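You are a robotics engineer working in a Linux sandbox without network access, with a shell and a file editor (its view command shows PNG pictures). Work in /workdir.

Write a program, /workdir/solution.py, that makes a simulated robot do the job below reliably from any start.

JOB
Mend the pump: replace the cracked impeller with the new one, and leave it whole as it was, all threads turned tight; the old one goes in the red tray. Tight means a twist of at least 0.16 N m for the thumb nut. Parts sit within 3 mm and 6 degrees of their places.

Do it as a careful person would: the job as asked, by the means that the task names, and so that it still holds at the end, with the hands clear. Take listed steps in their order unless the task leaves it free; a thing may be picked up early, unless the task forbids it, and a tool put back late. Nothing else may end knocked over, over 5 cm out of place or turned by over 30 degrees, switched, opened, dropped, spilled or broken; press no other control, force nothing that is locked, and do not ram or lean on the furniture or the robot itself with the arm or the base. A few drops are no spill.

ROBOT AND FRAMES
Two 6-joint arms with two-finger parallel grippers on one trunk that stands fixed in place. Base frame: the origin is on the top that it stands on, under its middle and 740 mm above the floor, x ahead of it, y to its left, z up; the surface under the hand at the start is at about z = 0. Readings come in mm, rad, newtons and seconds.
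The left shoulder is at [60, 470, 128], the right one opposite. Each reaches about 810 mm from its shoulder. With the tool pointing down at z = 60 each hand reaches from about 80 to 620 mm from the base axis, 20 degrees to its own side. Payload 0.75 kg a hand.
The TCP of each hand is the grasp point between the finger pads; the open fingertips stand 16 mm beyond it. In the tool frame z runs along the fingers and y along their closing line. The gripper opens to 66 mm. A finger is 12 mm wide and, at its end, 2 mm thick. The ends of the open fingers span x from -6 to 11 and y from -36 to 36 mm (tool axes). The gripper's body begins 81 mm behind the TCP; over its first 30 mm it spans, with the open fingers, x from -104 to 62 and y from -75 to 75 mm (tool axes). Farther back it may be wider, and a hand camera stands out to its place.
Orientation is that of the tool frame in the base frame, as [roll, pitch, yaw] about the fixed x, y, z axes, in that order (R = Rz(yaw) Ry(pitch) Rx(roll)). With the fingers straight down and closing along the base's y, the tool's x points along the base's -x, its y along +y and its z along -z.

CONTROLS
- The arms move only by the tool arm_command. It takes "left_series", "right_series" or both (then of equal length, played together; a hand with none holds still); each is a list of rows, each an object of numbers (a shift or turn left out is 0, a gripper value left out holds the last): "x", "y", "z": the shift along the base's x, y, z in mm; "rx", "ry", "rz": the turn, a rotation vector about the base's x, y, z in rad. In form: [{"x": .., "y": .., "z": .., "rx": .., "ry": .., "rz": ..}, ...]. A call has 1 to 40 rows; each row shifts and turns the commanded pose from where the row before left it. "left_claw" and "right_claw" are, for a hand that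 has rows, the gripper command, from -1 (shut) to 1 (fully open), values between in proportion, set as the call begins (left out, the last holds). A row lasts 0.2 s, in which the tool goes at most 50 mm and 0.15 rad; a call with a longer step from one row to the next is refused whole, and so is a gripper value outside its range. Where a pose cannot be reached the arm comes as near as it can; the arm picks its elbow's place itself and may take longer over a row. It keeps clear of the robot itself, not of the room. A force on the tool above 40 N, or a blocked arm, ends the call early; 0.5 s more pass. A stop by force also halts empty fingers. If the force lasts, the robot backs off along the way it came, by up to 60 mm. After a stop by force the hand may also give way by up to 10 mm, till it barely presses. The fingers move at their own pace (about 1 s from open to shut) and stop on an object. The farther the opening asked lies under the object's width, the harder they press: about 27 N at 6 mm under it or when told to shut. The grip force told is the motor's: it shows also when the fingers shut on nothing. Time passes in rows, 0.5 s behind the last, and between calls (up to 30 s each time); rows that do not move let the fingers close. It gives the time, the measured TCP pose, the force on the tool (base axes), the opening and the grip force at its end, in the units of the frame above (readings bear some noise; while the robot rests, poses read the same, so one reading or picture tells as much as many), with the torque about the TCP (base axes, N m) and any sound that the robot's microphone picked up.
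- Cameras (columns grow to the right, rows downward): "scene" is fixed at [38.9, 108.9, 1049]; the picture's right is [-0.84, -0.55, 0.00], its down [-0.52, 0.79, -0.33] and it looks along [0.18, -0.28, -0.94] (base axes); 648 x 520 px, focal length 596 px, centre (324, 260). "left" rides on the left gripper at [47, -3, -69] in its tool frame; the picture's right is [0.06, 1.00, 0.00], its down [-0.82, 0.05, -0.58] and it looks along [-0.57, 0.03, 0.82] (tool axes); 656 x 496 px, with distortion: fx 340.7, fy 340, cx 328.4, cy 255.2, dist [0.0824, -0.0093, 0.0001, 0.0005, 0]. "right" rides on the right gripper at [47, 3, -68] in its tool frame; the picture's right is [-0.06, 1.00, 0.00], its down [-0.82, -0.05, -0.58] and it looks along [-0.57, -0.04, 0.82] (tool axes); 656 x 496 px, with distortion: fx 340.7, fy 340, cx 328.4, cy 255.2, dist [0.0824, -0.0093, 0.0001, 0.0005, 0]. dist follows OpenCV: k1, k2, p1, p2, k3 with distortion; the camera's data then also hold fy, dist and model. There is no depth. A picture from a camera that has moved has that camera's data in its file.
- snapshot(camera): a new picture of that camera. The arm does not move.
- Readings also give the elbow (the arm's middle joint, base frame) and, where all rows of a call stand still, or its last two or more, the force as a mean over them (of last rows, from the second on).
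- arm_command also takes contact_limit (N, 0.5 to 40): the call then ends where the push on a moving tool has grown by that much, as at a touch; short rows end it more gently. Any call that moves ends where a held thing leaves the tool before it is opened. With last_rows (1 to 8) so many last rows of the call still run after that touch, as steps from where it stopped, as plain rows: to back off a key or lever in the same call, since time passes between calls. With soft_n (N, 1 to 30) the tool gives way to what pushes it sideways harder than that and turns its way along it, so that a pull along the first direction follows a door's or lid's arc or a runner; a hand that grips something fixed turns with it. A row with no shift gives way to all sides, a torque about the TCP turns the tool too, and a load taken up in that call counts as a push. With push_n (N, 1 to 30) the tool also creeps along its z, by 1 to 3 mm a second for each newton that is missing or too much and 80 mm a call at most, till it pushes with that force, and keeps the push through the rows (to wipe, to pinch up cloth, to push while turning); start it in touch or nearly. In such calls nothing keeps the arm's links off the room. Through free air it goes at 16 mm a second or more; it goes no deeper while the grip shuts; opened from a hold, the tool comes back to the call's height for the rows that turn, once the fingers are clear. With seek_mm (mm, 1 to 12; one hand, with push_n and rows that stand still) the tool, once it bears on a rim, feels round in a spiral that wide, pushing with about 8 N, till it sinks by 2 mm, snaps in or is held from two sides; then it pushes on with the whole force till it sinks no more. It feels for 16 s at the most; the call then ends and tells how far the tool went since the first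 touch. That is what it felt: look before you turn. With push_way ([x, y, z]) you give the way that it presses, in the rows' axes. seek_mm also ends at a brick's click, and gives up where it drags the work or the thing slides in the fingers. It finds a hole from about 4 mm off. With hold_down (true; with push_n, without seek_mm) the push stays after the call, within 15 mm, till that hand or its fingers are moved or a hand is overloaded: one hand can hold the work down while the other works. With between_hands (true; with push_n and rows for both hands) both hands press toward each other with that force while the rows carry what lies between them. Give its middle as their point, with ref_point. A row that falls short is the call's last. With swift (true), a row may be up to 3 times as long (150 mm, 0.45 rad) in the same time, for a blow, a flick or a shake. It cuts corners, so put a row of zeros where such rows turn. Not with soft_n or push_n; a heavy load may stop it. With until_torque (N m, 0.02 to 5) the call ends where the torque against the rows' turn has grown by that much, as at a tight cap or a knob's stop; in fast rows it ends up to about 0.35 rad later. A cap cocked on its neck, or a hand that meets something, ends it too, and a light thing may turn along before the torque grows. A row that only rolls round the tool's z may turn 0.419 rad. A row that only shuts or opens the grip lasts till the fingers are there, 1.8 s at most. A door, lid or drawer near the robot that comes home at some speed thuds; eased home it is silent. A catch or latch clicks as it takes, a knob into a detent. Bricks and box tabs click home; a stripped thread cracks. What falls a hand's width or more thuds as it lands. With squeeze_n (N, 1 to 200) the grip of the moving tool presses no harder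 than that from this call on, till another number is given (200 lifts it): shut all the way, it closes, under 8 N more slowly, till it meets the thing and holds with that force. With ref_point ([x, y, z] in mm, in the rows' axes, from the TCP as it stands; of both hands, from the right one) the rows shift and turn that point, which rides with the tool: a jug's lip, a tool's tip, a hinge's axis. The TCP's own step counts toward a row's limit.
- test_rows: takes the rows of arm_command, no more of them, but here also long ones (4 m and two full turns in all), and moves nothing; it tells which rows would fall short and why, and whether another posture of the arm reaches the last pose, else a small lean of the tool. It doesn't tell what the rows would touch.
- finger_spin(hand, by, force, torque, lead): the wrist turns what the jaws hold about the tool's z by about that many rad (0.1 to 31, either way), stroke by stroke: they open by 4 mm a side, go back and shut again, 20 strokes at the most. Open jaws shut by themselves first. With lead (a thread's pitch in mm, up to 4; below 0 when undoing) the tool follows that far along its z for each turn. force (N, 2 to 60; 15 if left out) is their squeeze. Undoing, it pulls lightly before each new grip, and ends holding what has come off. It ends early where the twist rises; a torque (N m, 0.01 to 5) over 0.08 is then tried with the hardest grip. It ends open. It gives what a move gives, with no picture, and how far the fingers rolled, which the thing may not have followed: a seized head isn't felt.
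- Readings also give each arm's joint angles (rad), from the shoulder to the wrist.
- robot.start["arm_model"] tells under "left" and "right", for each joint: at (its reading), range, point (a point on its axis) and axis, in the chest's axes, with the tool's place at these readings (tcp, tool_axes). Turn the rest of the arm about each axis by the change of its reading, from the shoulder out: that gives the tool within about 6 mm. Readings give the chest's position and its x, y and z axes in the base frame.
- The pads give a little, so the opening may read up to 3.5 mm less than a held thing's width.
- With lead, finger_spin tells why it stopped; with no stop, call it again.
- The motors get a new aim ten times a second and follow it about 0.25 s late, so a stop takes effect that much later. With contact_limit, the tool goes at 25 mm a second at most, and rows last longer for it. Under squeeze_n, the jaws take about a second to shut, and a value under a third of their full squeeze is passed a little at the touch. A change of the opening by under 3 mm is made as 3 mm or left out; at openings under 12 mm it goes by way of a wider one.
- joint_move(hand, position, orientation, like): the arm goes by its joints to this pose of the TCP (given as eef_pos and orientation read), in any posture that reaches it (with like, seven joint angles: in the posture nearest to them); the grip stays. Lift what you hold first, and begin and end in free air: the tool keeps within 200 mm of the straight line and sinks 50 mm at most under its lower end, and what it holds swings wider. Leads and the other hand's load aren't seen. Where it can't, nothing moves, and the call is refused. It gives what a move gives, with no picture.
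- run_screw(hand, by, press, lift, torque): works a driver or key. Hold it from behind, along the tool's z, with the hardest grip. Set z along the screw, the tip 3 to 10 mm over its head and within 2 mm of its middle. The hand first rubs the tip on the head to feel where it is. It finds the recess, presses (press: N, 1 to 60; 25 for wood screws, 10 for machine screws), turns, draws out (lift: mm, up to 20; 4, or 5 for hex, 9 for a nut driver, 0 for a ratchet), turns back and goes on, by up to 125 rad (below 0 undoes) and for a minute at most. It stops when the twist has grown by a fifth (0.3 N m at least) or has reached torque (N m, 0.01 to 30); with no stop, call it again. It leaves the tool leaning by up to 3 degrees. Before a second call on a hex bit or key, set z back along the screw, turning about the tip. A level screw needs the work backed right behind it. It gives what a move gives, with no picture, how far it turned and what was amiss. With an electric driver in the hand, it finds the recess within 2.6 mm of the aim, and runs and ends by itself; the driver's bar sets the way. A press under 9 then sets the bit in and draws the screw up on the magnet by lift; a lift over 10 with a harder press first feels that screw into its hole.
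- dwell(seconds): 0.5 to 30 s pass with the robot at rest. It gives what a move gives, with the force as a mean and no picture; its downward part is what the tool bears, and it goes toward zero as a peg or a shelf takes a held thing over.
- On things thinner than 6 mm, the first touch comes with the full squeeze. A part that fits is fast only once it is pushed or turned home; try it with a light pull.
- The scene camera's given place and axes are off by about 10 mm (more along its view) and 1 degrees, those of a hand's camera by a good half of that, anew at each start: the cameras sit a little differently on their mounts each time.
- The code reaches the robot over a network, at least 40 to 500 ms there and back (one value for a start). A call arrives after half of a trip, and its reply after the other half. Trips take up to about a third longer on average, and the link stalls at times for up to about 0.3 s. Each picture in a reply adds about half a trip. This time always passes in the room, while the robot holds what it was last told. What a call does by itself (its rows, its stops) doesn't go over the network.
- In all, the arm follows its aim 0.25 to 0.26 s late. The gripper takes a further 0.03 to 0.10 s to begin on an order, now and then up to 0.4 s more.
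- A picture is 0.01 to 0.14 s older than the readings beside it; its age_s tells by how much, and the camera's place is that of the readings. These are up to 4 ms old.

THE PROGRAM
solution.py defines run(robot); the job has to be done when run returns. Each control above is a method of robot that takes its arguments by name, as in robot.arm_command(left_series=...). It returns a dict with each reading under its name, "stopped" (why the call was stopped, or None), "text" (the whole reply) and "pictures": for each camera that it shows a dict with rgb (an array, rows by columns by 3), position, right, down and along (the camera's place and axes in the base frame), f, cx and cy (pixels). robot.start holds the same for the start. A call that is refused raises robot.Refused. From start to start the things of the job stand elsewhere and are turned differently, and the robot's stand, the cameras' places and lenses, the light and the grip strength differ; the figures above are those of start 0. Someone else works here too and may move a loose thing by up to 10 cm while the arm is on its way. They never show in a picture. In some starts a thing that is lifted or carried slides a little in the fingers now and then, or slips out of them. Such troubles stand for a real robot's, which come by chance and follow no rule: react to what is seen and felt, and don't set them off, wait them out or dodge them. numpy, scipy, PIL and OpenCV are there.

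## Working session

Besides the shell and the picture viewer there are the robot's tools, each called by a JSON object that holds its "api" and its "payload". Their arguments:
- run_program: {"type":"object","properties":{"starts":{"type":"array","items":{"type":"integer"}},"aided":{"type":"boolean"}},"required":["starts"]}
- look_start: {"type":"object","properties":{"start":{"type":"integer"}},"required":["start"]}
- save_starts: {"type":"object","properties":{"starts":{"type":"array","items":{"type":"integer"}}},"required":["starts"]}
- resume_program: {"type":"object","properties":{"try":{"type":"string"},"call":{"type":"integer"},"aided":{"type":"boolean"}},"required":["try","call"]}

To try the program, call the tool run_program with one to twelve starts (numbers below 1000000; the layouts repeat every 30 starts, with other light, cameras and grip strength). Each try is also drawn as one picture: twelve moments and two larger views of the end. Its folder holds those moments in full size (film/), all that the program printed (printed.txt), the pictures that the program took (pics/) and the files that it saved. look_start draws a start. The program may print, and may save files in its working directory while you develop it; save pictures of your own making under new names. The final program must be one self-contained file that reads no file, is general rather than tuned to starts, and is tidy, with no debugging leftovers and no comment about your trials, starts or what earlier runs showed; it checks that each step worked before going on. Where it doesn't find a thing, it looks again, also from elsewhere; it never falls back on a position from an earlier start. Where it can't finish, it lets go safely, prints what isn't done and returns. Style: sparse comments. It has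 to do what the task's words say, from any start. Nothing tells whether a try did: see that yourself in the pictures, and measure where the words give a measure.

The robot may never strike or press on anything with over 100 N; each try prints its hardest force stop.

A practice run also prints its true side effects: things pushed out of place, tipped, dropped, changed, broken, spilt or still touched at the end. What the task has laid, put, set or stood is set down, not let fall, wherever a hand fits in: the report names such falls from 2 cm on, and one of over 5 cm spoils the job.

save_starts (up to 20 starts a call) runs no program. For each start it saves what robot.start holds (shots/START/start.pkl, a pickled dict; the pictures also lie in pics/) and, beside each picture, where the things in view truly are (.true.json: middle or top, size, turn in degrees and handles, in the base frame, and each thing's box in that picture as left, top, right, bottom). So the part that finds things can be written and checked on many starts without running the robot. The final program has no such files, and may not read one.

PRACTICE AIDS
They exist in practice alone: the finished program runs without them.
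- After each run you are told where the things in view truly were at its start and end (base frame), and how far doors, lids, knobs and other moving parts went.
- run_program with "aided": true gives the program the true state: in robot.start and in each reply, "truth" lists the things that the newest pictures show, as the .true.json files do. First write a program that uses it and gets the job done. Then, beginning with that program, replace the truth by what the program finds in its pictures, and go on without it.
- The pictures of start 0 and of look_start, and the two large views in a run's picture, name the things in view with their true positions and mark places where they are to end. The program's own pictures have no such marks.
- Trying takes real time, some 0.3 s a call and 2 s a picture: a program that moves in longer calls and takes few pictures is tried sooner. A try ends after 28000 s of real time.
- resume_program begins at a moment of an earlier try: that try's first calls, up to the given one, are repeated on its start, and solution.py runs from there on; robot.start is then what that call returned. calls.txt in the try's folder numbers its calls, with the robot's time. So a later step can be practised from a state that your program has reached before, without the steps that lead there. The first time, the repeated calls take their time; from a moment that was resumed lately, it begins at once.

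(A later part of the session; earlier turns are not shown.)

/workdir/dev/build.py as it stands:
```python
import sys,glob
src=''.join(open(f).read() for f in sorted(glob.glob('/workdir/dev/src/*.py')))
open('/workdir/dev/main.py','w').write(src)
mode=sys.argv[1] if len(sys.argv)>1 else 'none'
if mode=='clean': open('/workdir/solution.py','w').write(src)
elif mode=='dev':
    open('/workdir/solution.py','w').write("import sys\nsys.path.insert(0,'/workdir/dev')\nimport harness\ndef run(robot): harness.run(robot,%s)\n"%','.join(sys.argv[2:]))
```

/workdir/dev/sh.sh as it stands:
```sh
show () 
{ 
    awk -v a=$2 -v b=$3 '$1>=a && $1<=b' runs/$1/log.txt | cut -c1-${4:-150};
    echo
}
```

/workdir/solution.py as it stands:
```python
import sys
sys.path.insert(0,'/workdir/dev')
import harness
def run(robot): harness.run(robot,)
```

{"api": "run_program", "payload": {"starts": [187,195,190,186,173,178], "aided": true}}

```text
start 187: the program ran to its end; ended at 760 s after 497 calls; force stops 0; side effects: none; picture: runs/068_start187/film.png
truly, at the start (base frame, mm): drain pump middle [151.0, 42.0, 49.0], turned -30.0 degrees; new impeller middle [167.0, 230.0, 20.0], turned 175.0 degrees; pump cover middle [149.0, 38.0, 100.0], turned -30.0 degrees; thumb nut middle [104.0, 64.0, 93.0], turned -30.0 degrees; thumb nut middle [194.0, 12.0, 93.0], turned -30.0 degrees; red tray top [184.0, -260.0, 4.0], turned -72.0 degrees; small red t-shirt middle [396.0, 204.0, 11.0], its own corners (two of the hem, then the upper outer ends) [[505.0, 231.0, 12.0], [505.0, 157.0, 8.0], [426.0, 138.0, 9.0], [424.0, 269.0, 11.0]], the middle of its top edge [508.0, 209.0, 8.0], 27% lying open; spares tray middle [167.0, 230.0, 7.0], turned -95.0 degrees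; pump leaflet middle [550.0, -170.0, 133.0], turned -90.0 degrees; red tray middle [184.0, -260.0, 7.0], turned -72.0 degrees
truly, at the end (base frame, mm): drain pump middle [157.0, 44.0, 49.0], turned -32.0 degrees; new impeller middle [155.0, 40.0, 73.0], turned 149.0 degrees; pump cover middle [154.0, 39.0, 100.0], turned -32.0 degrees; shaft cap middle [155.0, 40.0, 96.0], turned 25.0 degrees; thumb nut middle [110.0, 67.0, 93.0], turned 23.0 degrees; thumb nut middle [199.0, 12.0, 93.0], turned -131.0 degrees; cracked impeller middle [187.0, -259.0, 20.0], turned -54.0 degrees; red tray top [184.0, -260.0, 4.0], turned -72.0 degrees; red tray middle [184.0, -260.0, 7.0], turned -72.0 degrees; spares tray middle [167.0, 230.0, 7.0], turned -95.0 degrees; small red t-shirt middle [396.0, 204.0, 11.0], its own corners (two of the hem, then the upper outer ends) [[505.0, 231.0, 12.0], [505.0, 157.0, 8.0], [426.0, 138.0, 9.0], [424.0, 269.0, 11.0]], the middle of its top edge [508.0, 209.0, 8.0], 27% lying open; pump leaflet middle [550.0, -170.0, 133.0], turned -90.0 degrees
225 Trouble: the shaft cap is not where it was.
401 Thumb nut tightened with 0.40 N m.
492 Thumb nut tightened with 0.36 N m.
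497 end; real 2220 s, pictures 114 todo 0

start 195: the program ran to its end; ended at 981 s after 541 calls; force stops 0; side effects: none; picture: runs/068_start195/film.png
truly, at the start (base frame, mm): drain pump middle [126.0, 86.0, 49.0], turned -109.0 degrees; new impeller middle [203.0, 316.0, 20.0], turned -152.0 degrees; pump cover middle [121.0, 88.0, 100.0], turned -109.0 degrees; thumb nut middle [138.0, 137.0, 93.0], turned -109.0 degrees; thumb nut middle [104.0, 39.0, 93.0], turned -109.0 degrees; red tray top [195.0, -150.0, 4.0], turned -65.0 degrees; red tray middle [195.0, -150.0, 7.0], turned -65.0 degrees; pump leaflet middle [552.0, -112.0, 133.0], turned -90.0 degrees; small red t-shirt middle [396.0, 254.0, 11.0], its own corners (two of the hem, then the upper outer ends) [[505.0, 281.0, 12.0], [505.0, 207.0, 8.0], [426.0, 188.0, 9.0], [424.0, 319.0, 11.0]], the middle of its top edge [508.0, 259.0, 8.0], 27% lying open; spares tray middle [203.0, 316.0, 7.0], turned -62.0 degrees
truly, at the end (base frame, mm): drain pump middle [124.0, 83.0, 49.0], turned -107.0 degrees; new impeller middle [120.0, 85.0, 73.0], turned -169.0 degrees; pump cover middle [120.0, 84.0, 100.0], turned -107.0 degrees; shaft cap middle [119.0, 85.0, 96.0], turned -107.0 degrees; thumb nut middle [135.0, 134.0, 93.0], turned -88.0 degrees; thumb nut middle [104.0, 35.0, 93.0], turned -54.0 degrees; cracked impeller middle [194.0, -150.0, 20.0], turned -125.0 degrees; red tray top [195.0, -150.0, 4.0], turned -65.0 degrees; spares tray middle [203.0, 316.0, 7.0], turned -62.0 degrees; small red t-shirt middle [396.0, 254.0, 11.0], its own corners (two of the hem, then the upper outer ends) [[505.0, 281.0, 12.0], [505.0, 207.0, 8.0], [426.0, 188.0,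 9.0], [424.0, 319.0, 11.0]], the middle of its top edge [508.0, 259.0, 8.0], 27% lying open; red tray middle [195.0, -150.0, 7.0], turned -65.0 degrees
267 Trouble: the left arm was stopped.
312 Trouble: the thumb nut is not where it was.
425 Thumb nut tightened with 0.31 N m.
536 Thumb nut tightened with 0.31 N m.
541 end; real 2853 s, pictures 130 todo 0

start 190: the program ran to its end; ended at 837 s after 552 calls; force stops 0; side effects: none; picture: runs/068_start190/film.png
truly, at the start (base frame, mm): drain pump middle [219.0, -61.0, 49.0], turned -53.0 degrees; new impeller middle [93.0, 233.0, 20.0], turned -167.0 degrees; pump cover middle [215.0, -64.0, 100.0], turned -53.0 degrees; thumb nut middle [184.0, -23.0, 93.0], turned -53.0 degrees; thumb nut middle [246.0, -106.0, 93.0], turned -53.0 degrees; pump leaflet middle [451.0, -159.0, 133.0], turned -89.0 degrees; red tray middle [77.0, -275.0, 7.0], turned -89.0 degrees; small red t-shirt middle [296.0, 204.0, 11.0], its own corners (two of the hem, then the upper outer ends) [[405.0, 231.0, 12.0], [405.0, 157.0, 8.0], [326.0, 138.0, 9.0], [324.0, 269.0, 11.0]], the middle of its top edge [408.0, 209.0, 8.0], 27% lying open
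truly, at the end (base frame, mm): drain pump middle [219.0, -58.0, 49.0], turned -53.0 degrees; new impeller middle [215.0, -61.0, 73.0], turned -173.0 degrees; pump cover middle [216.0, -61.0, 100.0], turned -53.0 degrees; shaft cap middle [215.0, -62.0, 96.0], turned -53.0 degrees; thumb nut middle [184.0, -20.0, 93.0], turned -161.0 degrees; thumb nut middle [247.0, -103.0, 93.0], turned -151.0 degrees; cracked impeller middle [81.0, -277.0, 20.0], turned -38.0 degrees; red tray middle [77.0, -275.0, 7.0], turned -89.0 degrees; spares tray middle [93.0, 233.0, 7.0], turned -77.0 degrees; small red t-shirt middle [296.0, 204.0, 11.0], its own corners (two of the hem, then the upper outer ends) [[405.0, 231.0, 12.0], [405.0, 157.0, 8.0], [326.0, 138.0, 9.0], [324.0, 269.0, 11.0]], the middle of its top edge [408.0, 209.0, 8.0], 27% lying open; pump leaflet middle [451.0, -159.0, 133.0], turned -89.0 degrees
56 Trouble: the right arm was stopped.
228 Trouble: the vanes are not in line.
385 Trouble: the thumb nut does not go on.
461 Thumb nut tightened with 0.32 N m.
547 Thumb nut tightened with 0.35 N m.
552 end; real 2376 s, pictures 133 todo 0

start 186: the program ran to its end; ended at 741 s after 403 calls; force stops 0; side effects: none; picture: runs/068_start186/film.png
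truly, at the start (base frame, mm): drain pump middle [125.0, 38.0, 49.0], turned -73.0 degrees; new impeller middle [178.0, 293.0, 20.0], turned -144.0 degrees; pump cover middle [120.0, 37.0, 100.0], turned -73.0 degrees; thumb nut middle [104.0, 86.0, 93.0], turned -73.0 degrees; thumb nut middle [135.0, -13.0, 93.0], turned -73.0 degrees; red tray top [235.0, -200.0, 4.0], turned -90.0 degrees; small red t-shirt middle [396.0, 254.0, 11.0], its own corners (two of the hem, then the upper outer ends) [[505.0, 281.0, 12.0], [505.0, 207.0, 8.0], [426.0, 188.0, 9.0], [424.0, 319.0, 11.0]], the middle of its top edge [508.0, 259.0, 8.0], 27% lying open; red tray middle [235.0, -200.0, 7.0], turned -90.0 degrees; spares tray middle [178.0, 293.0, 7.0], turned -54.0 degrees; pump leaflet middle [553.0, -128.0, 133.0], turned -90.0 degrees
truly, at the end (base frame, mm): drain pump middle [124.0, 40.0, 49.0], turned -71.0 degrees; pump cover middle [119.0, 38.0, 100.0], turned -71.0 degrees; thumb nut middle [102.0, 87.0, 93.0], turned 179.0 degrees; thumb nut middle [136.0, -11.0, 93.0], turned -154.0 degrees; cracked impeller middle [237.0, -198.0, 20.0], turned -105.0 degrees; red tray top [235.0, -200.0, 4.0], turned -90.0 degrees; spares tray middle [178.0, 293.0, 7.0], turned -54.0 degrees; red tray middle [235.0, -200.0, 7.0], turned -90.0 degrees; small red t-shirt middle [396.0, 254.0, 11.0], its own corners (two of the hem, then the upper outer ends) [[505.0, 281.0, 12.0], [505.0, 207.0, 8.0], [426.0, 188.0, 9.0], [424.0, 319.0, 11.0]], the middle of its top edge [508.0, 259.0, 8.0], 27% lying open
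313 Thumb nut tightened with 0.33 N m.
398 Thumb nut tightened with 0.38 N m.
403 end; real 1819 s, pictures 98 todo 0

start 173: the program ran to its end; ended at 810 s after 484 calls; force stops 0; side effects: none; picture: runs/068_start173/film.png
truly, at the start (base frame, mm): drain pump middle [197.0, -71.0, 49.0], turned 69.0 degrees; new impeller middle [95.0, -285.0, 20.0], turned -11.0 degrees; pump cover middle [202.0, -73.0, 100.0], turned 69.0 degrees; shaft cap middle [202.0, -73.0, 96.0], turned 69.0 degrees; thumb nut middle [183.0, -122.0, 93.0], turned 69.0 degrees; thumb nut middle [220.0, -25.0, 93.0], turned 69.0 degrees; red tray top [68.0, 156.0, 4.0], turned 82.0 degrees; red tray middle [68.0, 156.0, 7.0], turned 82.0 degrees; spares tray middle [95.0, -285.0, 7.0], turned 79.0 degrees
truly, at the end (base frame, mm): drain pump middle [198.0, -70.0, 49.0], turned 67.0 degrees; new impeller middle [203.0, -72.0, 73.0], turned 7.0 degrees; pump cover middle [203.0, -73.0, 100.0], turned 67.0 degrees; shaft cap middle [203.0, -72.0, 96.0], turned 43.0 degrees; thumb nut middle [182.0, -120.0, 93.0], turned -43.0 degrees; thumb nut middle [223.0, -25.0, 93.0], turned -35.0 degrees; cracked impeller middle [68.0, 155.0, 20.0], turned 55.0 degrees; red tray top [68.0, 156.0, 4.0], turned 82.0 degrees; spares tray middle [95.0, -285.0, 7.0], turned 79.0 degrees; red tray middle [68.0, 156.0, 7.0], turned 82.0 degrees
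213 Trouble: the shaft cap is not where it was.
292 Trouble: the right arm was stopped.
380 Thumb nut tightened with 0.39 N m.
479 Thumb nut tightened with 0.33 N m.
484 end; real 1961 s, pictures 112 todo 0

start 178: the program ran to its end; ended at 778 s after 455 calls; force stops 0; side effects: none; picture: runs/068_start178/film.png
truly, at the start (base frame, mm): drain pump middle [305.0, 57.0, 49.0], turned -86.0 degrees; new impeller middle [182.0, 283.0, 20.0], turned 150.0 degrees; pump cover middle [299.0, 57.0, 100.0], turned -86.0 degrees; thumb nut middle [296.0, 108.0, 93.0], turned -86.0 degrees; thumb nut middle [303.0, 5.0, 93.0], turned -86.0 degrees; red tray top [179.0, -167.0, 4.0], turned -111.0 degrees; small red t-shirt middle [396.0, 254.0, 11.0], its own corners (two of the hem, then the upper outer ends) [[505.0, 281.0, 12.0], [505.0, 207.0, 8.0], [426.0, 188.0, 9.0], [424.0, 319.0, 11.0]], the middle of its top edge [508.0, 259.0, 8.0], 27% lying open; pump leaflet middle [550.0, -209.0, 133.0], turned -89.0 degrees; red tray middle [179.0, -167.0, 7.0], turned -111.0 degrees; spares tray middle [182.0, 283.0, 7.0], turned -120.0 degrees
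truly, at the end (base frame, mm): drain pump middle [302.0, 52.0, 49.0], turned -83.0 degrees; pump cover middle [298.0, 52.0, 100.0], turned -83.0 degrees; shaft cap middle [296.0, 52.0, 96.0], turned -83.0 degrees; thumb nut middle [290.0, 103.0, 93.0], turned 164.0 degrees; thumb nut middle [303.0, 0.0, 93.0], turned 143.0 degrees; cracked impeller middle [178.0, -167.0, 20.0], turned -83.0 degrees; red tray top [179.0, -166.0, 4.0], turned -111.0 degrees; spares tray middle [182.0, 283.0, 7.0], turned -120.0 degrees; small red t-shirt middle [396.0, 254.0, 11.0], its own corners (two of the hem, then the upper outer ends) [[505.0, 281.0, 12.0], [505.0, 207.0, 8.0], [426.0, 188.0, 9.0], [424.0, 319.0, 11.0]], the middle of its top edge [508.0, 259.0, 8.0], 27% lying open; red tray middle [179.0, -166.0, 7.0], turned -111.0 degrees; pump leaflet middle [550.0, -209.0, 133.0], turned -89.0 degrees
343 Thumb nut tightened with 0.40 N m.
450 Thumb nut tightened with 0.42 N m.
455 end; real 2144 s, pictures 103 todo 0
```

```bash
cd /workdir; . dev/sh.sh; for s in 187 195 190 186 173 178; do echo "== $s"; grep -E 'vanes|!!|##' runs/068_start$s/log.txt | cut -c1-170; done; show 068_start190 203 232 140
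```

```text
== 187
156  288 !! arm_command ['heard: pop']
203  356    vanes 15.3 sc 0.84 drain_p[155,44,49]/-32/0 new_imp[152,35,133]/164/0
210  362    vanes 1.0 sc 0.79 drain_p[155,44,49]/-32/0 new_imp[153,40,119]/149/2
220  373    vanes 1.0 sc 0.95 drain_p[155,44,49]/-32/0 new_imp[153,40,73]/149/0
225  383 ## Trouble: the shaft cap is not where it was.
255  426 !! arm_command ['heard: snap']
401  619 ## Thumb nut tightened with 0.40 N m.
492  753 ## Thumb nut tightened with 0.36 N m.
497  760 ## end; real 2220 s, pictures 114 todo 0
== 195
149  316 !! arm_command ['heard: pop']
194  390    vanes -17.7 sc 0.90 drain_p[125,85,49]/-108/0 new_imp[118,85,135]/174/1
197  394    vanes 0.1 sc 0.93 drain_p[125,85,49]/-108/0 new_imp[121,87,120]/-168/2
207  406    vanes -2.5 sc 0.93 drain_p[125,85,49]/-108/0 new_imp[121,87,73]/-171/0
227  435 !! arm_command ['heard: snap']
267  497 !! arm_command ['stopped in row 6 (left hand): the held thing left the tool; the commanded pose is now the measured one']
267  497 ## Trouble: the left arm was stopped.
312  585 ## Trouble: the thumb nut is not where it was.
425  800 ## Thumb nut tightened with 0.31 N m.
536  972 ## Thumb nut tightened with 0.31 N m.
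541  981 ## end; real 2853 s, pictures 130 todo 0
== 190
 56  123 !! arm_command ['heard: thud', 'stopped in row 32 (right hand): the held thing left the tool; the commanded pose is now the measured one']
 56  123 ## Trouble: the right arm was stopped.
158  305 !! arm_command ['heard: pop']
201  373    vanes 16.0 sc 0.69 drain_p[218,-62,49]/-54/0 new_imp[212,-65,130]/-158/0
210  381    vanes 1.1 sc 0.71 drain_p[218,-62,49]/-54/0 new_imp[214,-64,118]/-173/3
219  392    vanes 6.7 sc 0.97 drain_p[218,-62,49]/-54/0 new_imp[213,-65,73]/-168/0
228  405 ## Trouble: the vanes are not in line.
234  413    vanes 6.8 sc 0.89 drain_p[218,-62,49]/-54/0 new_imp[213,-65,141]/-168/2
236  415    vanes 0.0 sc 0.81 drain_p[218,-62,49]/-54/0 new_imp[213,-64,119]/-174/1
267  454 !! arm_command ['heard: snap']
385  579 ## Trouble: the thumb nut does not go on.
461  696 ## Thumb nut tightened with 0.32 N m.
547  830 ## Thumb nut tightened with 0.35 N m.
552  837 ## end; real 2376 s, pictures 133 todo 0
== 186
138  297 !! arm_command ['heard: pop']
185  375    vanes 21.4 sc 0.71 drain_p[124,39,49]/-72/0 new_imp[115,39,135]/-171/1
188  379    vanes 0.4 sc 0.88 drain_p[124,39,49]/-72/0 new_imp[120,38,117]/169/2
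197  391    vanes 0.1 sc 0.97 drain_p[124,39,49]/-72/0 new_imp[118,37,73]/168/0
217  421 !! arm_command ['heard: snap']
313  586 ## Thumb nut tightened with 0.33 N m.
398  733 ## Thumb nut tightened with 0.38 N m.
403  741 ## end; real 1819 s, pictures 98 todo 0
== 173
142  291 !! arm_command ['heard: pop']
189  367    vanes -29.9 sc 0.89 drain_p[197,-72,49]/69/0 new_imp[202,-71,135]/-20/0
195  373    vanes 0.2 sc 0.71 drain_p[197,-72,49]/69/0 new_imp[203,-76,118]/10/1
198  375    vanes 0.3 sc 0.71 drain_p[197,-72,49]/69/0 new_imp[203,-74,119]/9/2
208  388    vanes 0.3 sc 0.92 drain_p[197,-72,49]/69/0 new_imp[202,-75,73]/10/0
213  397 ## Trouble: the shaft cap is not where it was.
245  443 !! arm_command ['heard: snap']
292  510 !! arm_command ['heard: thud', 'stopped in row 10 (right hand): the held thing left the tool; the commanded pose is now the measured one']
292  510 ## Trouble: the right arm was stopped.
380  651 ## Thumb nut tightened with 0.39 N m.
479  802 ## Thumb nut tightened with 0.33 N m.
484  810 ## end; real 1961 s, pictures 112 todo 0
== 178
137  290 !! arm_command ['heard: pop']
185  368    vanes -11.4 sc 0.83 drain_p[302,55,49]/-84/0 new_imp[296,48,132]/144/1
189  372    vanes 0.2 sc 0.80 drain_p[302,55,49]/-84/0 new_imp[298,55,117]/156/2
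200  386    vanes 0.2 sc 0.96 drain_p[302,55,49]/-84/0 new_imp[297,55,73]/156/0
221  416 !! arm_command ['heard: snap']
343  607 ## Thumb nut tightened with 0.40 N m.
450  770 ## Thumb nut tightened with 0.42 N m.
455  778 ## end; real 2144 s, pictures 103 todo 0
209  381    settle 7 [-0.1  1.   8.8 -0.9 -0.1 -0. ] -> [-0.4 -0.3  1.6 -0.3  0.  -0. ]
210  381    check_hold sc 0.69 hold [ 2.2  0.2 33.7] tilt -6.7 op 13.7 new_imp[214,-64,118]/-173/3
210  381    look l sc 0.86 [233.7 -68.9   0.1] yaw -53.8 tilt 0.0 tcp [234.2 -66.9 136. ] drain_p[218,-62,49]/-54/0
210  381    vanes 1.1 sc 0.71 drain_p[218,-62,49]/-54/0 new_imp[214,-64,118]/-173/3
211  382    dip 7.2 z 130.1 push 0.9 op 13.7
212  383    dip 3.0 z 125.4 push -0.4 op 13.7
213  383    check_hold sc 0.71 hold [ 2.2  0.1 33.8] tilt -6.8 op 13.7 new_imp[213,-64,108]/-173/2
213  383    look l sc 0.82 [233.6 -68.8   0.2] yaw -53.8 tilt 0.1 tcp [232.9 -67.  125.4] drain_p[218,-62,49]/-54/0
213  383   push_home
213  383    held_rise 33.9
213  383    held_rise 33.9
214  386    move [232.9 -67.   91.6] err [-0.4  0.9 -0.2  0.1  0.1  0.2] push 2.5
215  387    dip 3.4 z 90.2 push 10.9 op 13.4
215  387    held_rise -1.3
215  387   release
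218  392    move [233.4 -67.8 115.5] err [-0.4  0.2  3.  -0.3 -0.1  0. ] push -1.9
219  392    look l sc 0.82 [233.8 -68.9   0.2] yaw -53.9 tilt 0.1 tcp [233.8 -68.1 112.5] drain_p[218,-62,49]/-54/0
219  392    measure new impeller sc 0.82 0.89 believed 0.00 new_imp[213,-65,73]/-168/0
219  392    vanes 6.7 sc 0.97 drain_p[218,-62,49]/-54/0 new_imp[213,-65,73]/-168/0
219  392   approach
220  394    travel [233.5 -68.  136.6] err [-0.4  0.7  0.2 -0.   0.4 -0.1] push -0.8
221  394    look l sc 0.82 [233.4 -69.   -0.2] yaw -53.9 tilt 0.0 tcp [233.6 -68.7 136.5] drain_p[218,-62,49]/-54/0
221  394    measure new impeller sc 0.82 1.49 believed 0.00 new_imp[213,-65,73]/-168/0
222  396    move [233.1 -68.1 115.3] err [ 0.4 -0.2  2.9 -0.3  0.1  0.1] push 0.6
223  399    move [233.1 -68.1  91.3] err [-0.8 -0.5  1.3 -0.  -0.1 -0.2] push 1.1
224  399    look l sc 0.79 [233.4 -69.2   0.2] yaw -53.9 tilt 0.0 tcp [233.9 -67.7  89.9] drain_p[218,-62,49]/-54/0
224  399    measure new impeller sc 0.79 0.88 believed 0.00 new_imp[213,-65,73]/-168/0
225  400   grip
226  402   lift
227  405    move [233.7 -67.9 136.2] err [-0.2 -0.3  5.4 -0.4 -0.1 -0.2] push -2.8
228  405    check_hold sc 0.79 hold [ 1.7  0.1 32.4] tilt -6.1 op 13.9 new_imp[214,-65,114]/-167/1
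228  405    check_hold sc 0.79 hold [ 1.7  0.1 32.4] tilt -6.1 op 13.9 new_imp[214,-65,114]/-167/1
228  405    look l sc 0.82 [233.5 -69.    0. ] yaw -54.0 tilt 0.0 tcp [233.8 -67.8 130.7] drain_p[218,-62,49]/-54/0
228  405 ## Trouble: the vanes are not in line.
228  405   recover
228  405   back_off
230  407    move [233.5 -68.1 143.8] err [-0.4 -0.   6.7 -0.7 -0.2 -0. ] push -2.5
230  407   find_pump
231  410    travel [219.3 -21.1 250. ] err [-0.3  0.5  2.7 -0.6  0.1 -0.1] push -2.9
232  410    check_hold sc 0.86 hold [ 1.6  0.2 32.7] tilt -6.2 op 13.9 new_imp[201,-19,230]/-168/2
232  410    look l sc 0.86 [233.2 -70.   -0.5] yaw -53.7 tilt 0.3 tcp [219.6 -21.9 247.4] drain_p[218,-62,49]/-54/0
232  410   insert
```

```bash
cd /workdir; . dev/sh.sh; for s in 187 173; do grep -E 'match shaft cap' runs/068_start$s/log.txt | cut -c1-130; done; echo; grep -E 'match thumb|== |##' runs/068_start195/log.txt | awk '$1<345' | cut -c1-170; echo; show 068_start190 318 392 150 | grep -vE 'check_hold sc.*XXXX' | grep -E 'insert|look|check_hold|dip|settle|##|== ' | cut -c1-165 | head -90
```

```text
165  302    match shaft cap [253.  411.4   1.8] yaw 29 tilt 0 sc 0.88 share 0.78 shaft_c[249,414,7]/29/0
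222  378    match shaft cap [252.7 411.3   1.3] yaw 29 tilt 0 sc 0.84 share 0.80 shaft_c[249,414,7]/29/0
225  383    match shaft cap NONE shaft_c[192,370,7]/65/0
225  383    match shaft cap NONE shaft_c[192,370,7]/65/0
233  399    match shaft cap NONE shaft_c[192,370,7]/65/0
233  399    match shaft cap [194.7 366.5   0.5] yaw 29 tilt 0 sc 0.92 share 0.77 shaft_c[192,370,7]/65/0
235  402    match shaft cap [194.7 365.8   2.2] yaw 29 tilt 0 sc 1.00 share 0.76 shaft_c[192,370,7]/65/0
237  405    match shaft cap [194.5 365.8   2.1] yaw 29 tilt 0 sc 1.00 share 0.80 shaft_c[192,370,7]/65/0
240  409    match shaft cap [195.2 365.5   2.1] yaw 29 tilt 0 sc 0.93 share 0.86 shaft_c[192,370,7]/65/0
151  304    match shaft cap [ 348.6 -150.9   -1.1] yaw 49 tilt 0 sc 0.95 share 0.86 shaft_c[346,-150,7]/47/0
210  392    match shaft cap [ 348.4 -151.5   -1. ] yaw 49 tilt 0 sc 1.00 share 0.83 shaft_c[346,-150,7]/47/0
213  397    match shaft cap NONE shaft_c[329,-235,7]/40/0
213  397    match shaft cap NONE shaft_c[329,-235,7]/40/0
221  412    match shaft cap NONE shaft_c[329,-235,7]/40/0
221  412    match shaft cap [ 332.2 -236.3   12.5] yaw -89 tilt 180 sc 0.96 share 0.84 shaft_c[329,-235,7]/40/0
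223  414    match shaft cap [ 331.2 -235.7   -1.2] yaw 49 tilt 0 sc 1.00 share 0.84 shaft_c[329,-235,7]/40/0
225  418    match shaft cap [ 331.1 -236.3   -0.7] yaw 49 tilt 0 sc 1.00 share 0.84 shaft_c[329,-235,7]/40/0
227  420    match shaft cap [ 331.5 -235.3   -1.1] yaw 49 tilt 0 sc 1.00 share 0.82 shaft_c[329,-235,7]/40/0
230  425    match shaft cap [ 331.  -235.8   -0.4] yaw 49 tilt 0 sc 0.91 share 0.81 shaft_c[329,-235,7]/40/0

 16   36 == take off thumb nut
 60  139    match thumb nut [287.5  56.6  -2. ] yaw 106 tilt 0 sc 0.78 share 1.00 thumb_n[284,61,16]/-172/0 thumb_n[104,38,93]/-109/0
 60  139 == take off thumb nut
122  268    match thumb nut [ 80.3 235.8   1.2] yaw 90 tilt 0 sc 0.87 share 1.00 thumb_n[284,61,16]/-172/0 thumb_n[79,239,16]/-32/0
122  268 == take off cover
140  300 == take off shaft cap
159  330 == discard cracked impeller
181  369 == fit new impeller
207  406 == fit shaft cap
232  440 == fit cover
257  479 == fit thumb nut
259  484    match thumb nut [285.8  58.9  -0.6] yaw 106 tilt 0 sc 0.83 share 1.00 thumb_n[284,61,16]/-172/0 thumb_n[79,239,16]/-32/0
262  489    match thumb nut [285.8  58.6  -0.4] yaw 106 tilt 0 sc 0.84 share 1.00 thumb_n[284,61,16]/-172/0 thumb_n[79,239,16]/-32/0
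267  497 ## Trouble: the left arm was stopped.
277  511    match thumb nut [240.6  81.5  29.9] yaw 21 tilt 180 sc 0.75 share 0.99 thumb_n[239,83,16]/-73/180 thumb_n[79,239,16]/-32/0
279  514    match thumb nut [240.6  80.7  31.1] yaw -31 tilt 180 sc 0.85 share 1.00 thumb_n[239,83,16]/-73/180 thumb_n[79,239,16]/-32/0
281  518    match thumb nut [240.7  80.7  31.1] yaw 109 tilt 180 sc 0.80 share 1.00 thumb_n[239,83,16]/-73/180 thumb_n[79,239,16]/-32/0
283  522    match thumb nut [240.6  81.   30.9] yaw 162 tilt 180 sc 0.82 share 1.00 thumb_n[239,83,16]/-73/180 thumb_n[79,239,16]/-32/0
294  544    match thumb nut [354.  396.2  31.3] yaw -61 tilt 180 sc 0.92 share 1.00 thumb_n[350,396,16]/-22/180 thumb_n[79,239,16]/-32/0
296  551    match thumb nut [352.  395.1  32. ] yaw -41 tilt 180 sc 0.74 share 0.97 thumb_n[350,396,16]/-22/180 thumb_n[79,239,16]/-32/0
298  554    match thumb nut [352.3 395.3  31.8] yaw 74 tilt 180 sc 0.59 share 0.85 thumb_n[350,396,16]/-22/180 thumb_n[79,239,16]/-32/0
310  578    match thumb nut [355.8 398.9   8.1] yaw -112 tilt 73 sc 0.80 share 0.98 thumb_n[346,386,13]/-13/90 thumb_n[79,239,16]/-32/0
312  585    match thumb nut NONE thumb_n[346,386,13]/-13/90 thumb_n[79,239,16]/-32/0
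312  585    match thumb nut NONE thumb_n[346,386,13]/-13/90 thumb_n[79,239,16]/-32/0
312  585 ## Trouble: the thumb nut is not where it was.
320  604    match thumb nut [354.9 399.8   6.1] yaw -109 tilt 74 sc 0.96 share 0.97 thumb_n[346,386,13]/-13/90 thumb_n[79,239,16]/-32/0
322  606    match thumb nut [355.6 398.9   7.4] yaw -113 tilt 73 sc 0.80 share 0.98 thumb_n[346,386,13]/-13/90 thumb_n[79,239,16]/-32/0
324  612    match thumb nut [352.6 401.5  11.7] yaw -106 tilt 75 sc 0.63 share 0.98 thumb_n[346,386,13]/-13/90 thumb_n[79,239,16]/-32/0
326  615    match thumb nut [352.5 400.8  12.6] yaw -105 tilt 75 sc 0.54 share 0.97 thumb_n[346,386,13]/-13/90 thumb_n[79,239,16]/-32/0
337  635    match thumb nut [365.8 422.9   7.9] yaw -109 tilt 75 sc 0.88 share 0.97 thumb_n[357,410,13]/-10/90 thumb_n[79,239,16]/-32/0
339  642    match thumb nut [362.8 422.3   8.6] yaw -104 tilt 74 sc 0.87 share 0.97 thumb_n[357,410,13]/-10/90 thumb_n[79,239,16]/-32/0
341  645    match thumb nut [373.8 419.    5.6] yaw -132 tilt 71 sc 0.68 share 0.84 thumb_n[357,410,13]/-10/90 thumb_n[79,239,16]/-32/0

318  523    settle 4 [-0.7  0.2  3.7  0.1 -0.1  0.1] -> [ 0.1 -0.3  1.3 -0.3 -0.   0.1]
319  523    check_hold sc 0.67 hold [ 0.3 -0.  35.2] tilt -0.2 op 25.3 thumb_n[183,-21,113]/-140/1 thumb_n[225,-309,16]/-150/0
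319  523    look r sc 0.70 [232.6 -68.9   0.8] yaw -55.9 tilt 0.1 tcp [203.6 -25.4 133.3] drain_p[218,-62,49]/-54/0
320  525    dip 7.9 z 126.9 push 3.6 op 25.3
321  526    dip 3.0 z 127.0 push 5.2 op 25.3
322  526    dip 3.0 z 126.9 push 9.4 op 25.3
323  526    check_hold sc 0.70 hold [ 0.3 -0.  35.1] tilt -0.1 op 25.3 thumb_n[184,-20,107]/-140/0 thumb_n[225,-309,16]/-150/0
323  526    look r sc 0.71 [231.9 -68.7   0.5] yaw -56.0 tilt 0.1 tcp [203.5 -24.3 126.9] drain_p[218,-61,49]/-54/0
325  528    check_hold sc 0.71 hold [ 0.2 -0.  35.2] tilt -0.1 op 25.3 thumb_n[182,-22,113]/-140/1 thumb_n[225,-309,16]/-150/0
325  528    look r sc 0.70 [232.8 -68.9   1. ] yaw -55.9 tilt 0.1 tcp [203.  -26.1 133. ] drain_p[218,-61,49]/-54/0
329  532    settle 4 [ 0.7  1.2  1.7  1.1 -0.  -0.1] -> [ 0.3 -0.3 -0.3  0.7  0.   0.2]
330  532    check_hold sc 0.70 hold [ 0.2 -0.  35.2] tilt -0.1 op 25.3 thumb_n[183,-21,115]/-140/1 thumb_n[225,-309,16]/-150/0
330  532    look r sc 0.68 [232.8 -68.9   0.7] yaw -55.7 tilt 0.1 tcp [203.3 -24.9 134.9] drain_p[218,-61,49]/-54/0
331  534    dip 9.7 z 127.1 push 1.8 op 25.3
332  534    dip 3.0 z 127.0 push 5.3 op 25.3
333  535    dip 3.0 z 127.0 push 8.4 op 25.3
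334  535    check_hold sc 0.68 hold [ 0.3 -0.  35.1] tilt -0.0 op 25.3 thumb_n[184,-19,107]/-140/1 thumb_n[225,-309,16]/-150/0
334  535    look r sc 0.71 [232.1 -68.9   0.7] yaw -55.9 tilt 0.1 tcp [203.7 -23.3 127. ] drain_p[218,-61,49]/-54/0
336  537    check_hold sc 0.71 hold [ 0.3 -0.  35.1] tilt -0.2 op 25.3 thumb_n[183,-21,112]/-140/1 thumb_n[225,-309,16]/-150/0
336  537    look r sc 0.71 [232.9 -69.    0.9] yaw -55.9 tilt 0.1 tcp [203.4 -24.8 131.6] drain_p[218,-61,49]/-54/0
341  542    settle 5 [ 0.1 -1.3  2.8  1.6 -0.4 -0. ] -> [ 0.2  0.2 -0.4 -0.3  0.1  0.2]
342  542    check_hold sc 0.71 hold [ 0.3 -0.  35.1] tilt -0.1 op 25.3 thumb_n[183,-23,115]/-140/1 thumb_n[225,-309,16]/-150/0
342  542    look r sc 0.68 [232.8 -68.8   1. ] yaw -55.9 tilt 0.0 tcp [203.  -27.5 134.9] drain_p[218,-61,49]/-54/0
343  544    dip 9.3 z 131.5 push 0.1 op 25.3
344  545    dip 3.0 z 128.0 push 0.1 op 25.3
345  546    dip 3.0 z 127.1 push 3.3 op 25.3
346  546    dip 3.0 z 127.0 push 8.6 op 25.3
347  546    check_hold sc 0.68 hold [ 0.3 -0.  35.1] tilt 0.0 op 25.3 thumb_n[183,-25,107]/-140/1 thumb_n[225,-309,16]/-150/0
347  546    look r sc 0.71 [232.5 -68.6   0.5] yaw -55.8 tilt 0.1 tcp [203.  -28.2 127. ] drain_p[218,-61,49]/-54/0
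349  548    check_hold sc 0.71 hold [ 0.3 -0.  35.1] tilt -0.1 op 25.3 thumb_n[182,-21,121]/-140/0 thumb_n[225,-309,16]/-150/0
349  548    look r sc 0.68 [232.7 -68.7   0.9] yaw -56.0 tilt 0.0 tcp [202.6 -25.4 140.4] drain_p[218,-61,49]/-54/0
355  554    settle 6 [ 1.5  1.8 -5.9  0.7 -0.  -0. ] -> [-0.2 -0.4 -2.2  0.7 -0.   0.1]
356  554    check_hold sc 0.68 hold [ 0.3  0.  35.1] tilt -0.2 op 25.3 thumb_n[184,-19,117]/-140/0 thumb_n[225,-309,16]/-150/0
356  554    look r sc 0.71 [232.8 -68.7   0.7] yaw -55.8 tilt 0.1 tcp [204.3 -23.1 136.7] drain_p[218,-61,49]/-54/0
357  556    dip 11.5 z 126.9 push 0.9 op 25.3
358  557    dip 3.0 z 126.7 push 4.1 op 25.3
359  558    dip 3.0 z 126.6 push 10.1 op 25.3
360  558    check_hold sc 0.71 hold [ 0.3 -0.  35.1] tilt -0.1 op 25.3 thumb_n[184,-20,107]/-140/2 thumb_n[225,-309,16]/-150/0
360  558    look r sc 0.72 [232.4 -68.9   0.4] yaw -55.8 tilt 0.1 tcp [204.4 -23.9 126.6] drain_p[218,-61,49]/-54/0
362  559    check_hold sc 0.72 hold [ 0.2 -0.  35.1] tilt -0.0 op 25.3 thumb_n[182,-21,114]/-140/1 thumb_n[225,-309,16]/-150/0
362  559    look r sc 0.70 [232.6 -68.8   0.8] yaw -55.9 tilt 0.1 tcp [202.5 -25.2 133.5] drain_p[218,-61,49]/-54/0
365  562    settle 3 [-0.   0.9  0.9  1.3 -0.3  0.3] -> [ 0.2 -0.2  0.7  0.7 -0.1 -0. ]
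366  562    check_hold sc 0.70 hold [ 0.2 -0.  35.1] tilt -0.0 op 25.3 thumb_n[182,-21,114]/-140/1 thumb_n[225,-309,16]/-150/0
366  562    look r sc 0.72 [232.6 -68.7   0.9] yaw -56.0 tilt 0.1 tcp [202.2 -24.5 133.7] drain_p[218,-61,49]/-54/0
367  564    dip 8.3 z 127.8 push -0.6 op 25.3
368  565    dip 3.0 z 127.1 push 4.0 op 25.3
369  566    dip 3.0 z 127.0 push 6.2 op 25.3
370  566    dip 3.0 z 127.0 push 10.5 op 25.3
371  566    check_hold sc 0.72 hold [ 0.3 -0.  35.1] tilt 0.0 op 25.3 thumb_n[181,-22,107]/-140/2 thumb_n[225,-309,16]/-150/0
371  566    look r sc 0.72 [232.5 -68.5   0.6] yaw -56.0 tilt 0.1 tcp [201.7 -25.1 127. ] drain_p[218,-61,49]/-54/0
373  568    check_hold sc 0.72 hold [ 0.2 -0.  35.2] tilt -0.1 op 25.3 thumb_n[182,-21,115]/-140/1 thumb_n[225,-309,16]/-150/0
373  568    look r sc 0.67 [232.9 -68.6   0.7] yaw -55.8 tilt 0.1 tcp [202.5 -24.4 134.6] drain_p[218,-61,49]/-54/0
379  574    settle 6 [ 2.8 -0.4 -0.3  1.5 -0.5 -0.4] -> [ 0.4  0.2  0.5 -0.1 -0.  -0. ]
380  574    check_hold sc 0.67 hold [ 0.3  0.  35.2] tilt -0.2 op 25.3 thumb_n[184,-22,114]/-140/0 thumb_n[225,-309,16]/-150/0
380  574    look r sc 0.66 [232.9 -68.3   0.8] yaw -55.9 tilt 0.1 tcp [204.6 -25.8 133.8] drain_p[218,-61,49]/-54/0
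381  576    dip 8.4 z 129.5 push 1.1 op 25.3
382  577    dip 3.0 z 126.9 push 3.5 op 25.3
383  577    dip 3.0 z 126.9 push 8.0 op 25.3
384  577    check_hold sc 0.66 hold [ 0.3  0.  35.1] tilt -0.2 op 25.3 thumb_n[185,-21,107]/-140/0 thumb_n[225,-309,16]/-150/0
384  577    look r sc 0.69 [232.6 -68.1   0.4] yaw -55.9 tilt 0.1 tcp [204.9 -24.8 126.9] drain_p[218,-61,49]/-54/0
385  579 ## Trouble: the thumb nut does not go on.
389  584    check_hold sc 0.73 hold [ 0.3 -0.  35.1] tilt -0.0 op 25.3 thumb_n[192,-110,229]/-145/0 thumb_n[225,-309,16]/-150/0
389  584    look r sc 0.73 [235.4 -67.9  -0.7] yaw -55.9 tilt 0.5 tcp [ 211.3 -114.8  250.8] drain_p[218,-61,49]/-54/0
389  584   insert
391  588    check_hold sc 0.73 hold [ 0.2  0.  35.1] tilt 0.1 op 25.3 thumb_n[185,-22,134]/-140/0 thumb_n[225,-309,16]/-150/0
391  588    look r sc 0.74 [233.8 -67.7   0.4] yaw -55.6 tilt 0.0 tcp [205.9 -25.3 153.3] drain_p[218,-61,49]/-54/0
```

```bash
cd /workdir; for s in 187 195; do echo == $s; awk '/== fit thumb/{n++} n>=1' runs/068_start$s/log.txt | grep -E 'roll .*twist|measure|##' | awk '/##/{for(i=k-9;i<k;i++) if(i>=0) print a[i]; print; k=0; getline; print; next} {a[k++]=$0}' | cut -c1-140; done
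```

```text
== 187
385  603    roll 2.80 at 2.79 twist -0.03 push -0.3 op 35.1
386  603    measure thumb nut sc 0.62 0.42 believed 0.55 thumb_n[107,66,94]/178/0 thumb_n[260,347,16]/-66/0
390  608    roll 2.16 at 2.16 twist 0.07 push 12.0 op 25.4
396  614    roll 1.76 at 1.77 twist 0.04 push 12.8 op 25.4
397  615    roll 1.36 at 1.37 twist 0.00 push 14.5 op 25.4
398  616    roll 0.96 at 0.96 twist 0.04 push 13.6 op 25.4
399  617    roll 0.56 at 0.57 twist 0.09 push 13.5 op 25.4
400  618    roll 0.16 at 0.18 twist 0.29 push 12.9 op 25.4
401  619    roll 0.08 at 0.10 twist 0.40 push 12.4 op 25.4
401  619 ## Thumb nut tightened with 0.40 N m.
405  623    measure thumb nut sc 0.69 -0.39 believed 0.00 thumb_n[107,66,93]/24/0 thumb_n[260,347,16]/-66/0
469  725    measure thumb nut sc 0.55 0.98 believed 1.29 thumb_n[109,66,93]/24/0 thumb_n[198,12,95]/-78/0
479  737    roll -2.47 at -2.46 twist 0.05 push 13.0 op 25.4
481  742    roll 2.80 at 2.79 twist 0.01 push -1.0 op 35.1
482  742    measure thumb nut sc 0.56 0.14 believed 0.45 thumb_n[110,67,93]/23/0 thumb_n[199,12,94]/-20/0
488  749    roll 2.40 at 2.40 twist 0.07 push 14.8 op 25.4
489  750    roll 2.00 at 2.00 twist 0.08 push 14.2 op 25.4
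490  751    roll 1.60 at 1.60 twist 0.02 push 14.8 op 25.4
491  752    roll 1.20 at 1.21 twist 0.08 push 18.2 op 25.4
492  753    roll 0.80 at 0.82 twist 0.36 push 12.9 op 25.4
492  753 ## Thumb nut tightened with 0.36 N m.
496  757    measure thumb nut sc 0.71 0.43 believed 0.00 thumb_n[110,67,93]/23/0 thumb_n[199,12,93]/-131/0
497  760 ## end; real 2220 s, pictures 114 todo 0
497  760 ## end; real 2220 s, pictures 114 todo 0
== 195
267  497 !! arm_command ['stopped in row 6 (left hand): the held thing left the tool; the commanded pose is now the measured one']
267  497 ## Trouble: the left arm was stopped.
275  508    measure thumb nut sc 0.78 None believed 13.66 thumb_n[239,83,16]/-73/180 thumb_n[79,239,16]/-32/0
312  585 ## Trouble: the thumb nut is not where it was.
318  599    measure thumb nut sc 0.81 None believed 13.66 thumb_n[346,386,13]/-13/90 thumb_n[79,239,16]/-32/0
414  784    roll -2.64 at -2.63 twist 0.03 push 9.1 op 25.4
416  789    roll 2.80 at 2.79 twist 0.05 push -0.5 op 35.4
417  789    measure thumb nut sc 0.82 0.12 believed 0.46 thumb_n[137,136,94]/29/0 thumb_n[79,239,16]/-32/0
420  794    roll 2.40 at 2.41 twist 0.08 push 11.5 op 25.3
421  795    roll 2.00 at 2.01 twist 0.05 push 11.3 op 25.3
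422  796    roll 1.60 at 1.62 twist 0.05 push 11.9 op 25.3
423  797    roll 1.20 at 1.22 twist 0.12 push 16.2 op 25.3
424  798    roll 0.95 at 0.97 twist 0.19 push 17.4 op 25.3
425  800    roll 0.70 at 0.73 twist 0.31 push 14.5 op 25.3
425  800 ## Thumb nut tightened with 0.31 N m.
429  804    measure thumb nut sc 0.78 0.16 believed 0.00 thumb_n[137,136,93]/-90/0 thumb_n[79,239,16]/-32/0
521  954    roll 2.80 at 2.79 twist 0.01 push 0.2 op 35.5
522  954    measure thumb nut sc 0.80 0.4 believed 0.59 thumb_n[135,135,93]/-89/0 thumb_n[104,35,94]/106/0
525  959    roll 1.93 at 1.95 twist 0.03 push 6.8 op 25.3
531  966    roll 1.55 at 1.56 twist 0.02 push 11.4 op 25.4
532  968    roll 1.15 at 1.16 twist 0.04 push 13.1 op 25.4
533  969    roll 0.75 at 0.76 twist 0.04 push 13.3 op 25.4
534  970    roll 0.35 at 0.37 twist 0.12 push 13.6 op 25.4
535  972    roll 0.10 at 0.12 twist 0.22 push 13.2 op 25.4
536  972    roll -0.10 at -0.07 twist 0.31 push 11.0 op 25.4
536  972 ## Thumb nut tightened with 0.31 N m.
540  977    measure thumb nut sc 0.92 0.14 believed 0.00 thumb_n[135,134,93]/-88/0 thumb_n[104,35,93]/-54/0
541  981 ## end; real 2853 s, pictures 130 todo 0
541  981 ## end; real 2853 s, pictures 130 todo 0
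```

```bash
cd /workdir/dev; python build.py clean; cp ../solution.py solution_069.py; rm -rf src_069; cp -r src src_069; awk 'length>120' ../solution.py | wc -l; diff solution_065.py ../solution.py
```

```text
0
183a184
> VANES = [Solid(rect(-20.6, 20.6, -1.1, 1.1), 1.5, 11.3, 'T').moved(pose(R=rz(k * np.pi / 3))) for k in range(3)]
726c727
<     def place(self, picture):
---
>     def place(self, picture, laden=True):
729c730
<         if self.part:
---
>         if self.part and laden:
828c829
<         self.scene_shift, self.epoch = np.zeros(3), 0
---
>         self.scene_shift, self.epoch, self.reseated = np.zeros(3), 0, False
977c978
<         picture.screen = moved(fingers(arm.opening, 64.), inv(arm.camera))
---
>         arm.place(picture, laden=False)
990a992,999
>     def vane_turn(self, arm, picture):
>         """How far the new impeller's vanes are turned from the line of the studs, along which they belong."""
>         T = arm.at() @ arm.hold if arm.part else self.place(self.new)
>         guesses = [T @ pose(R=rz(a)) for a in np.radians(np.arange(0, 60, 10))]
>         arm.place(picture, laden=False)
>         score, T = picture.best(blank(IMPELLER) + VANES, guesses, (1, 1, 1, .01, .01, .1), pose())
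>         return wrap(6 * (yaw(T) - yaw(self.pump))) / 6 if score > .45 else 0.
> 
1334c1343,1344
<         entry = part.entry
---
>         entry, roll = part.entry, None if part is self.cover else 0.
>         spin = {self.cover: .01, self.new: .02}.get(part, .1)
1338c1348
<             return self.holding(arm, T, None if part is self.cover else 0.)
---
>             return self.holding(arm, T, roll)
1343c1353,1355
<                 self.look(arm, part)
---
>                 picture = self.look(arm, part)
>                 if part is self.new:
>                     roll = arm.roll_of(arm.at()) - self.vane_turn(arm, picture)
1346c1358
<                 if np.hypot(*miss[:2]) < .9 and abs(miss[2]) < 3.5 and abs(miss[3:5]).max() < .025:
---
>                 if np.hypot(*miss[:2]) < .9 and (abs(miss[2:]) < [3.5, .025, .025, spin + .025]).all():
1350c1362
<                 arm.settle(poised, tip, side=.7, height=3, lean=.02, spin=.01 if part is self.cover else .1)
---
>                 arm.settle(poised, tip, side=.7, height=3, lean=.02, spin=spin)
1398c1410,1411
<         rise = self.measure(self.look(arm, part), part, [0, 3, 6, 9])
---
>         picture = self.look(arm, part)
>         rise = self.measure(picture, part, [0, 3, 6, 9])
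1400a1414,1417
>         if part is self.new and not self.reseated and abs(self.vane_turn(arm, picture)) > .08:
>             self.reseated = True
>             self.take(arm, part)
>             raise Trouble('the vanes are not in line')
```

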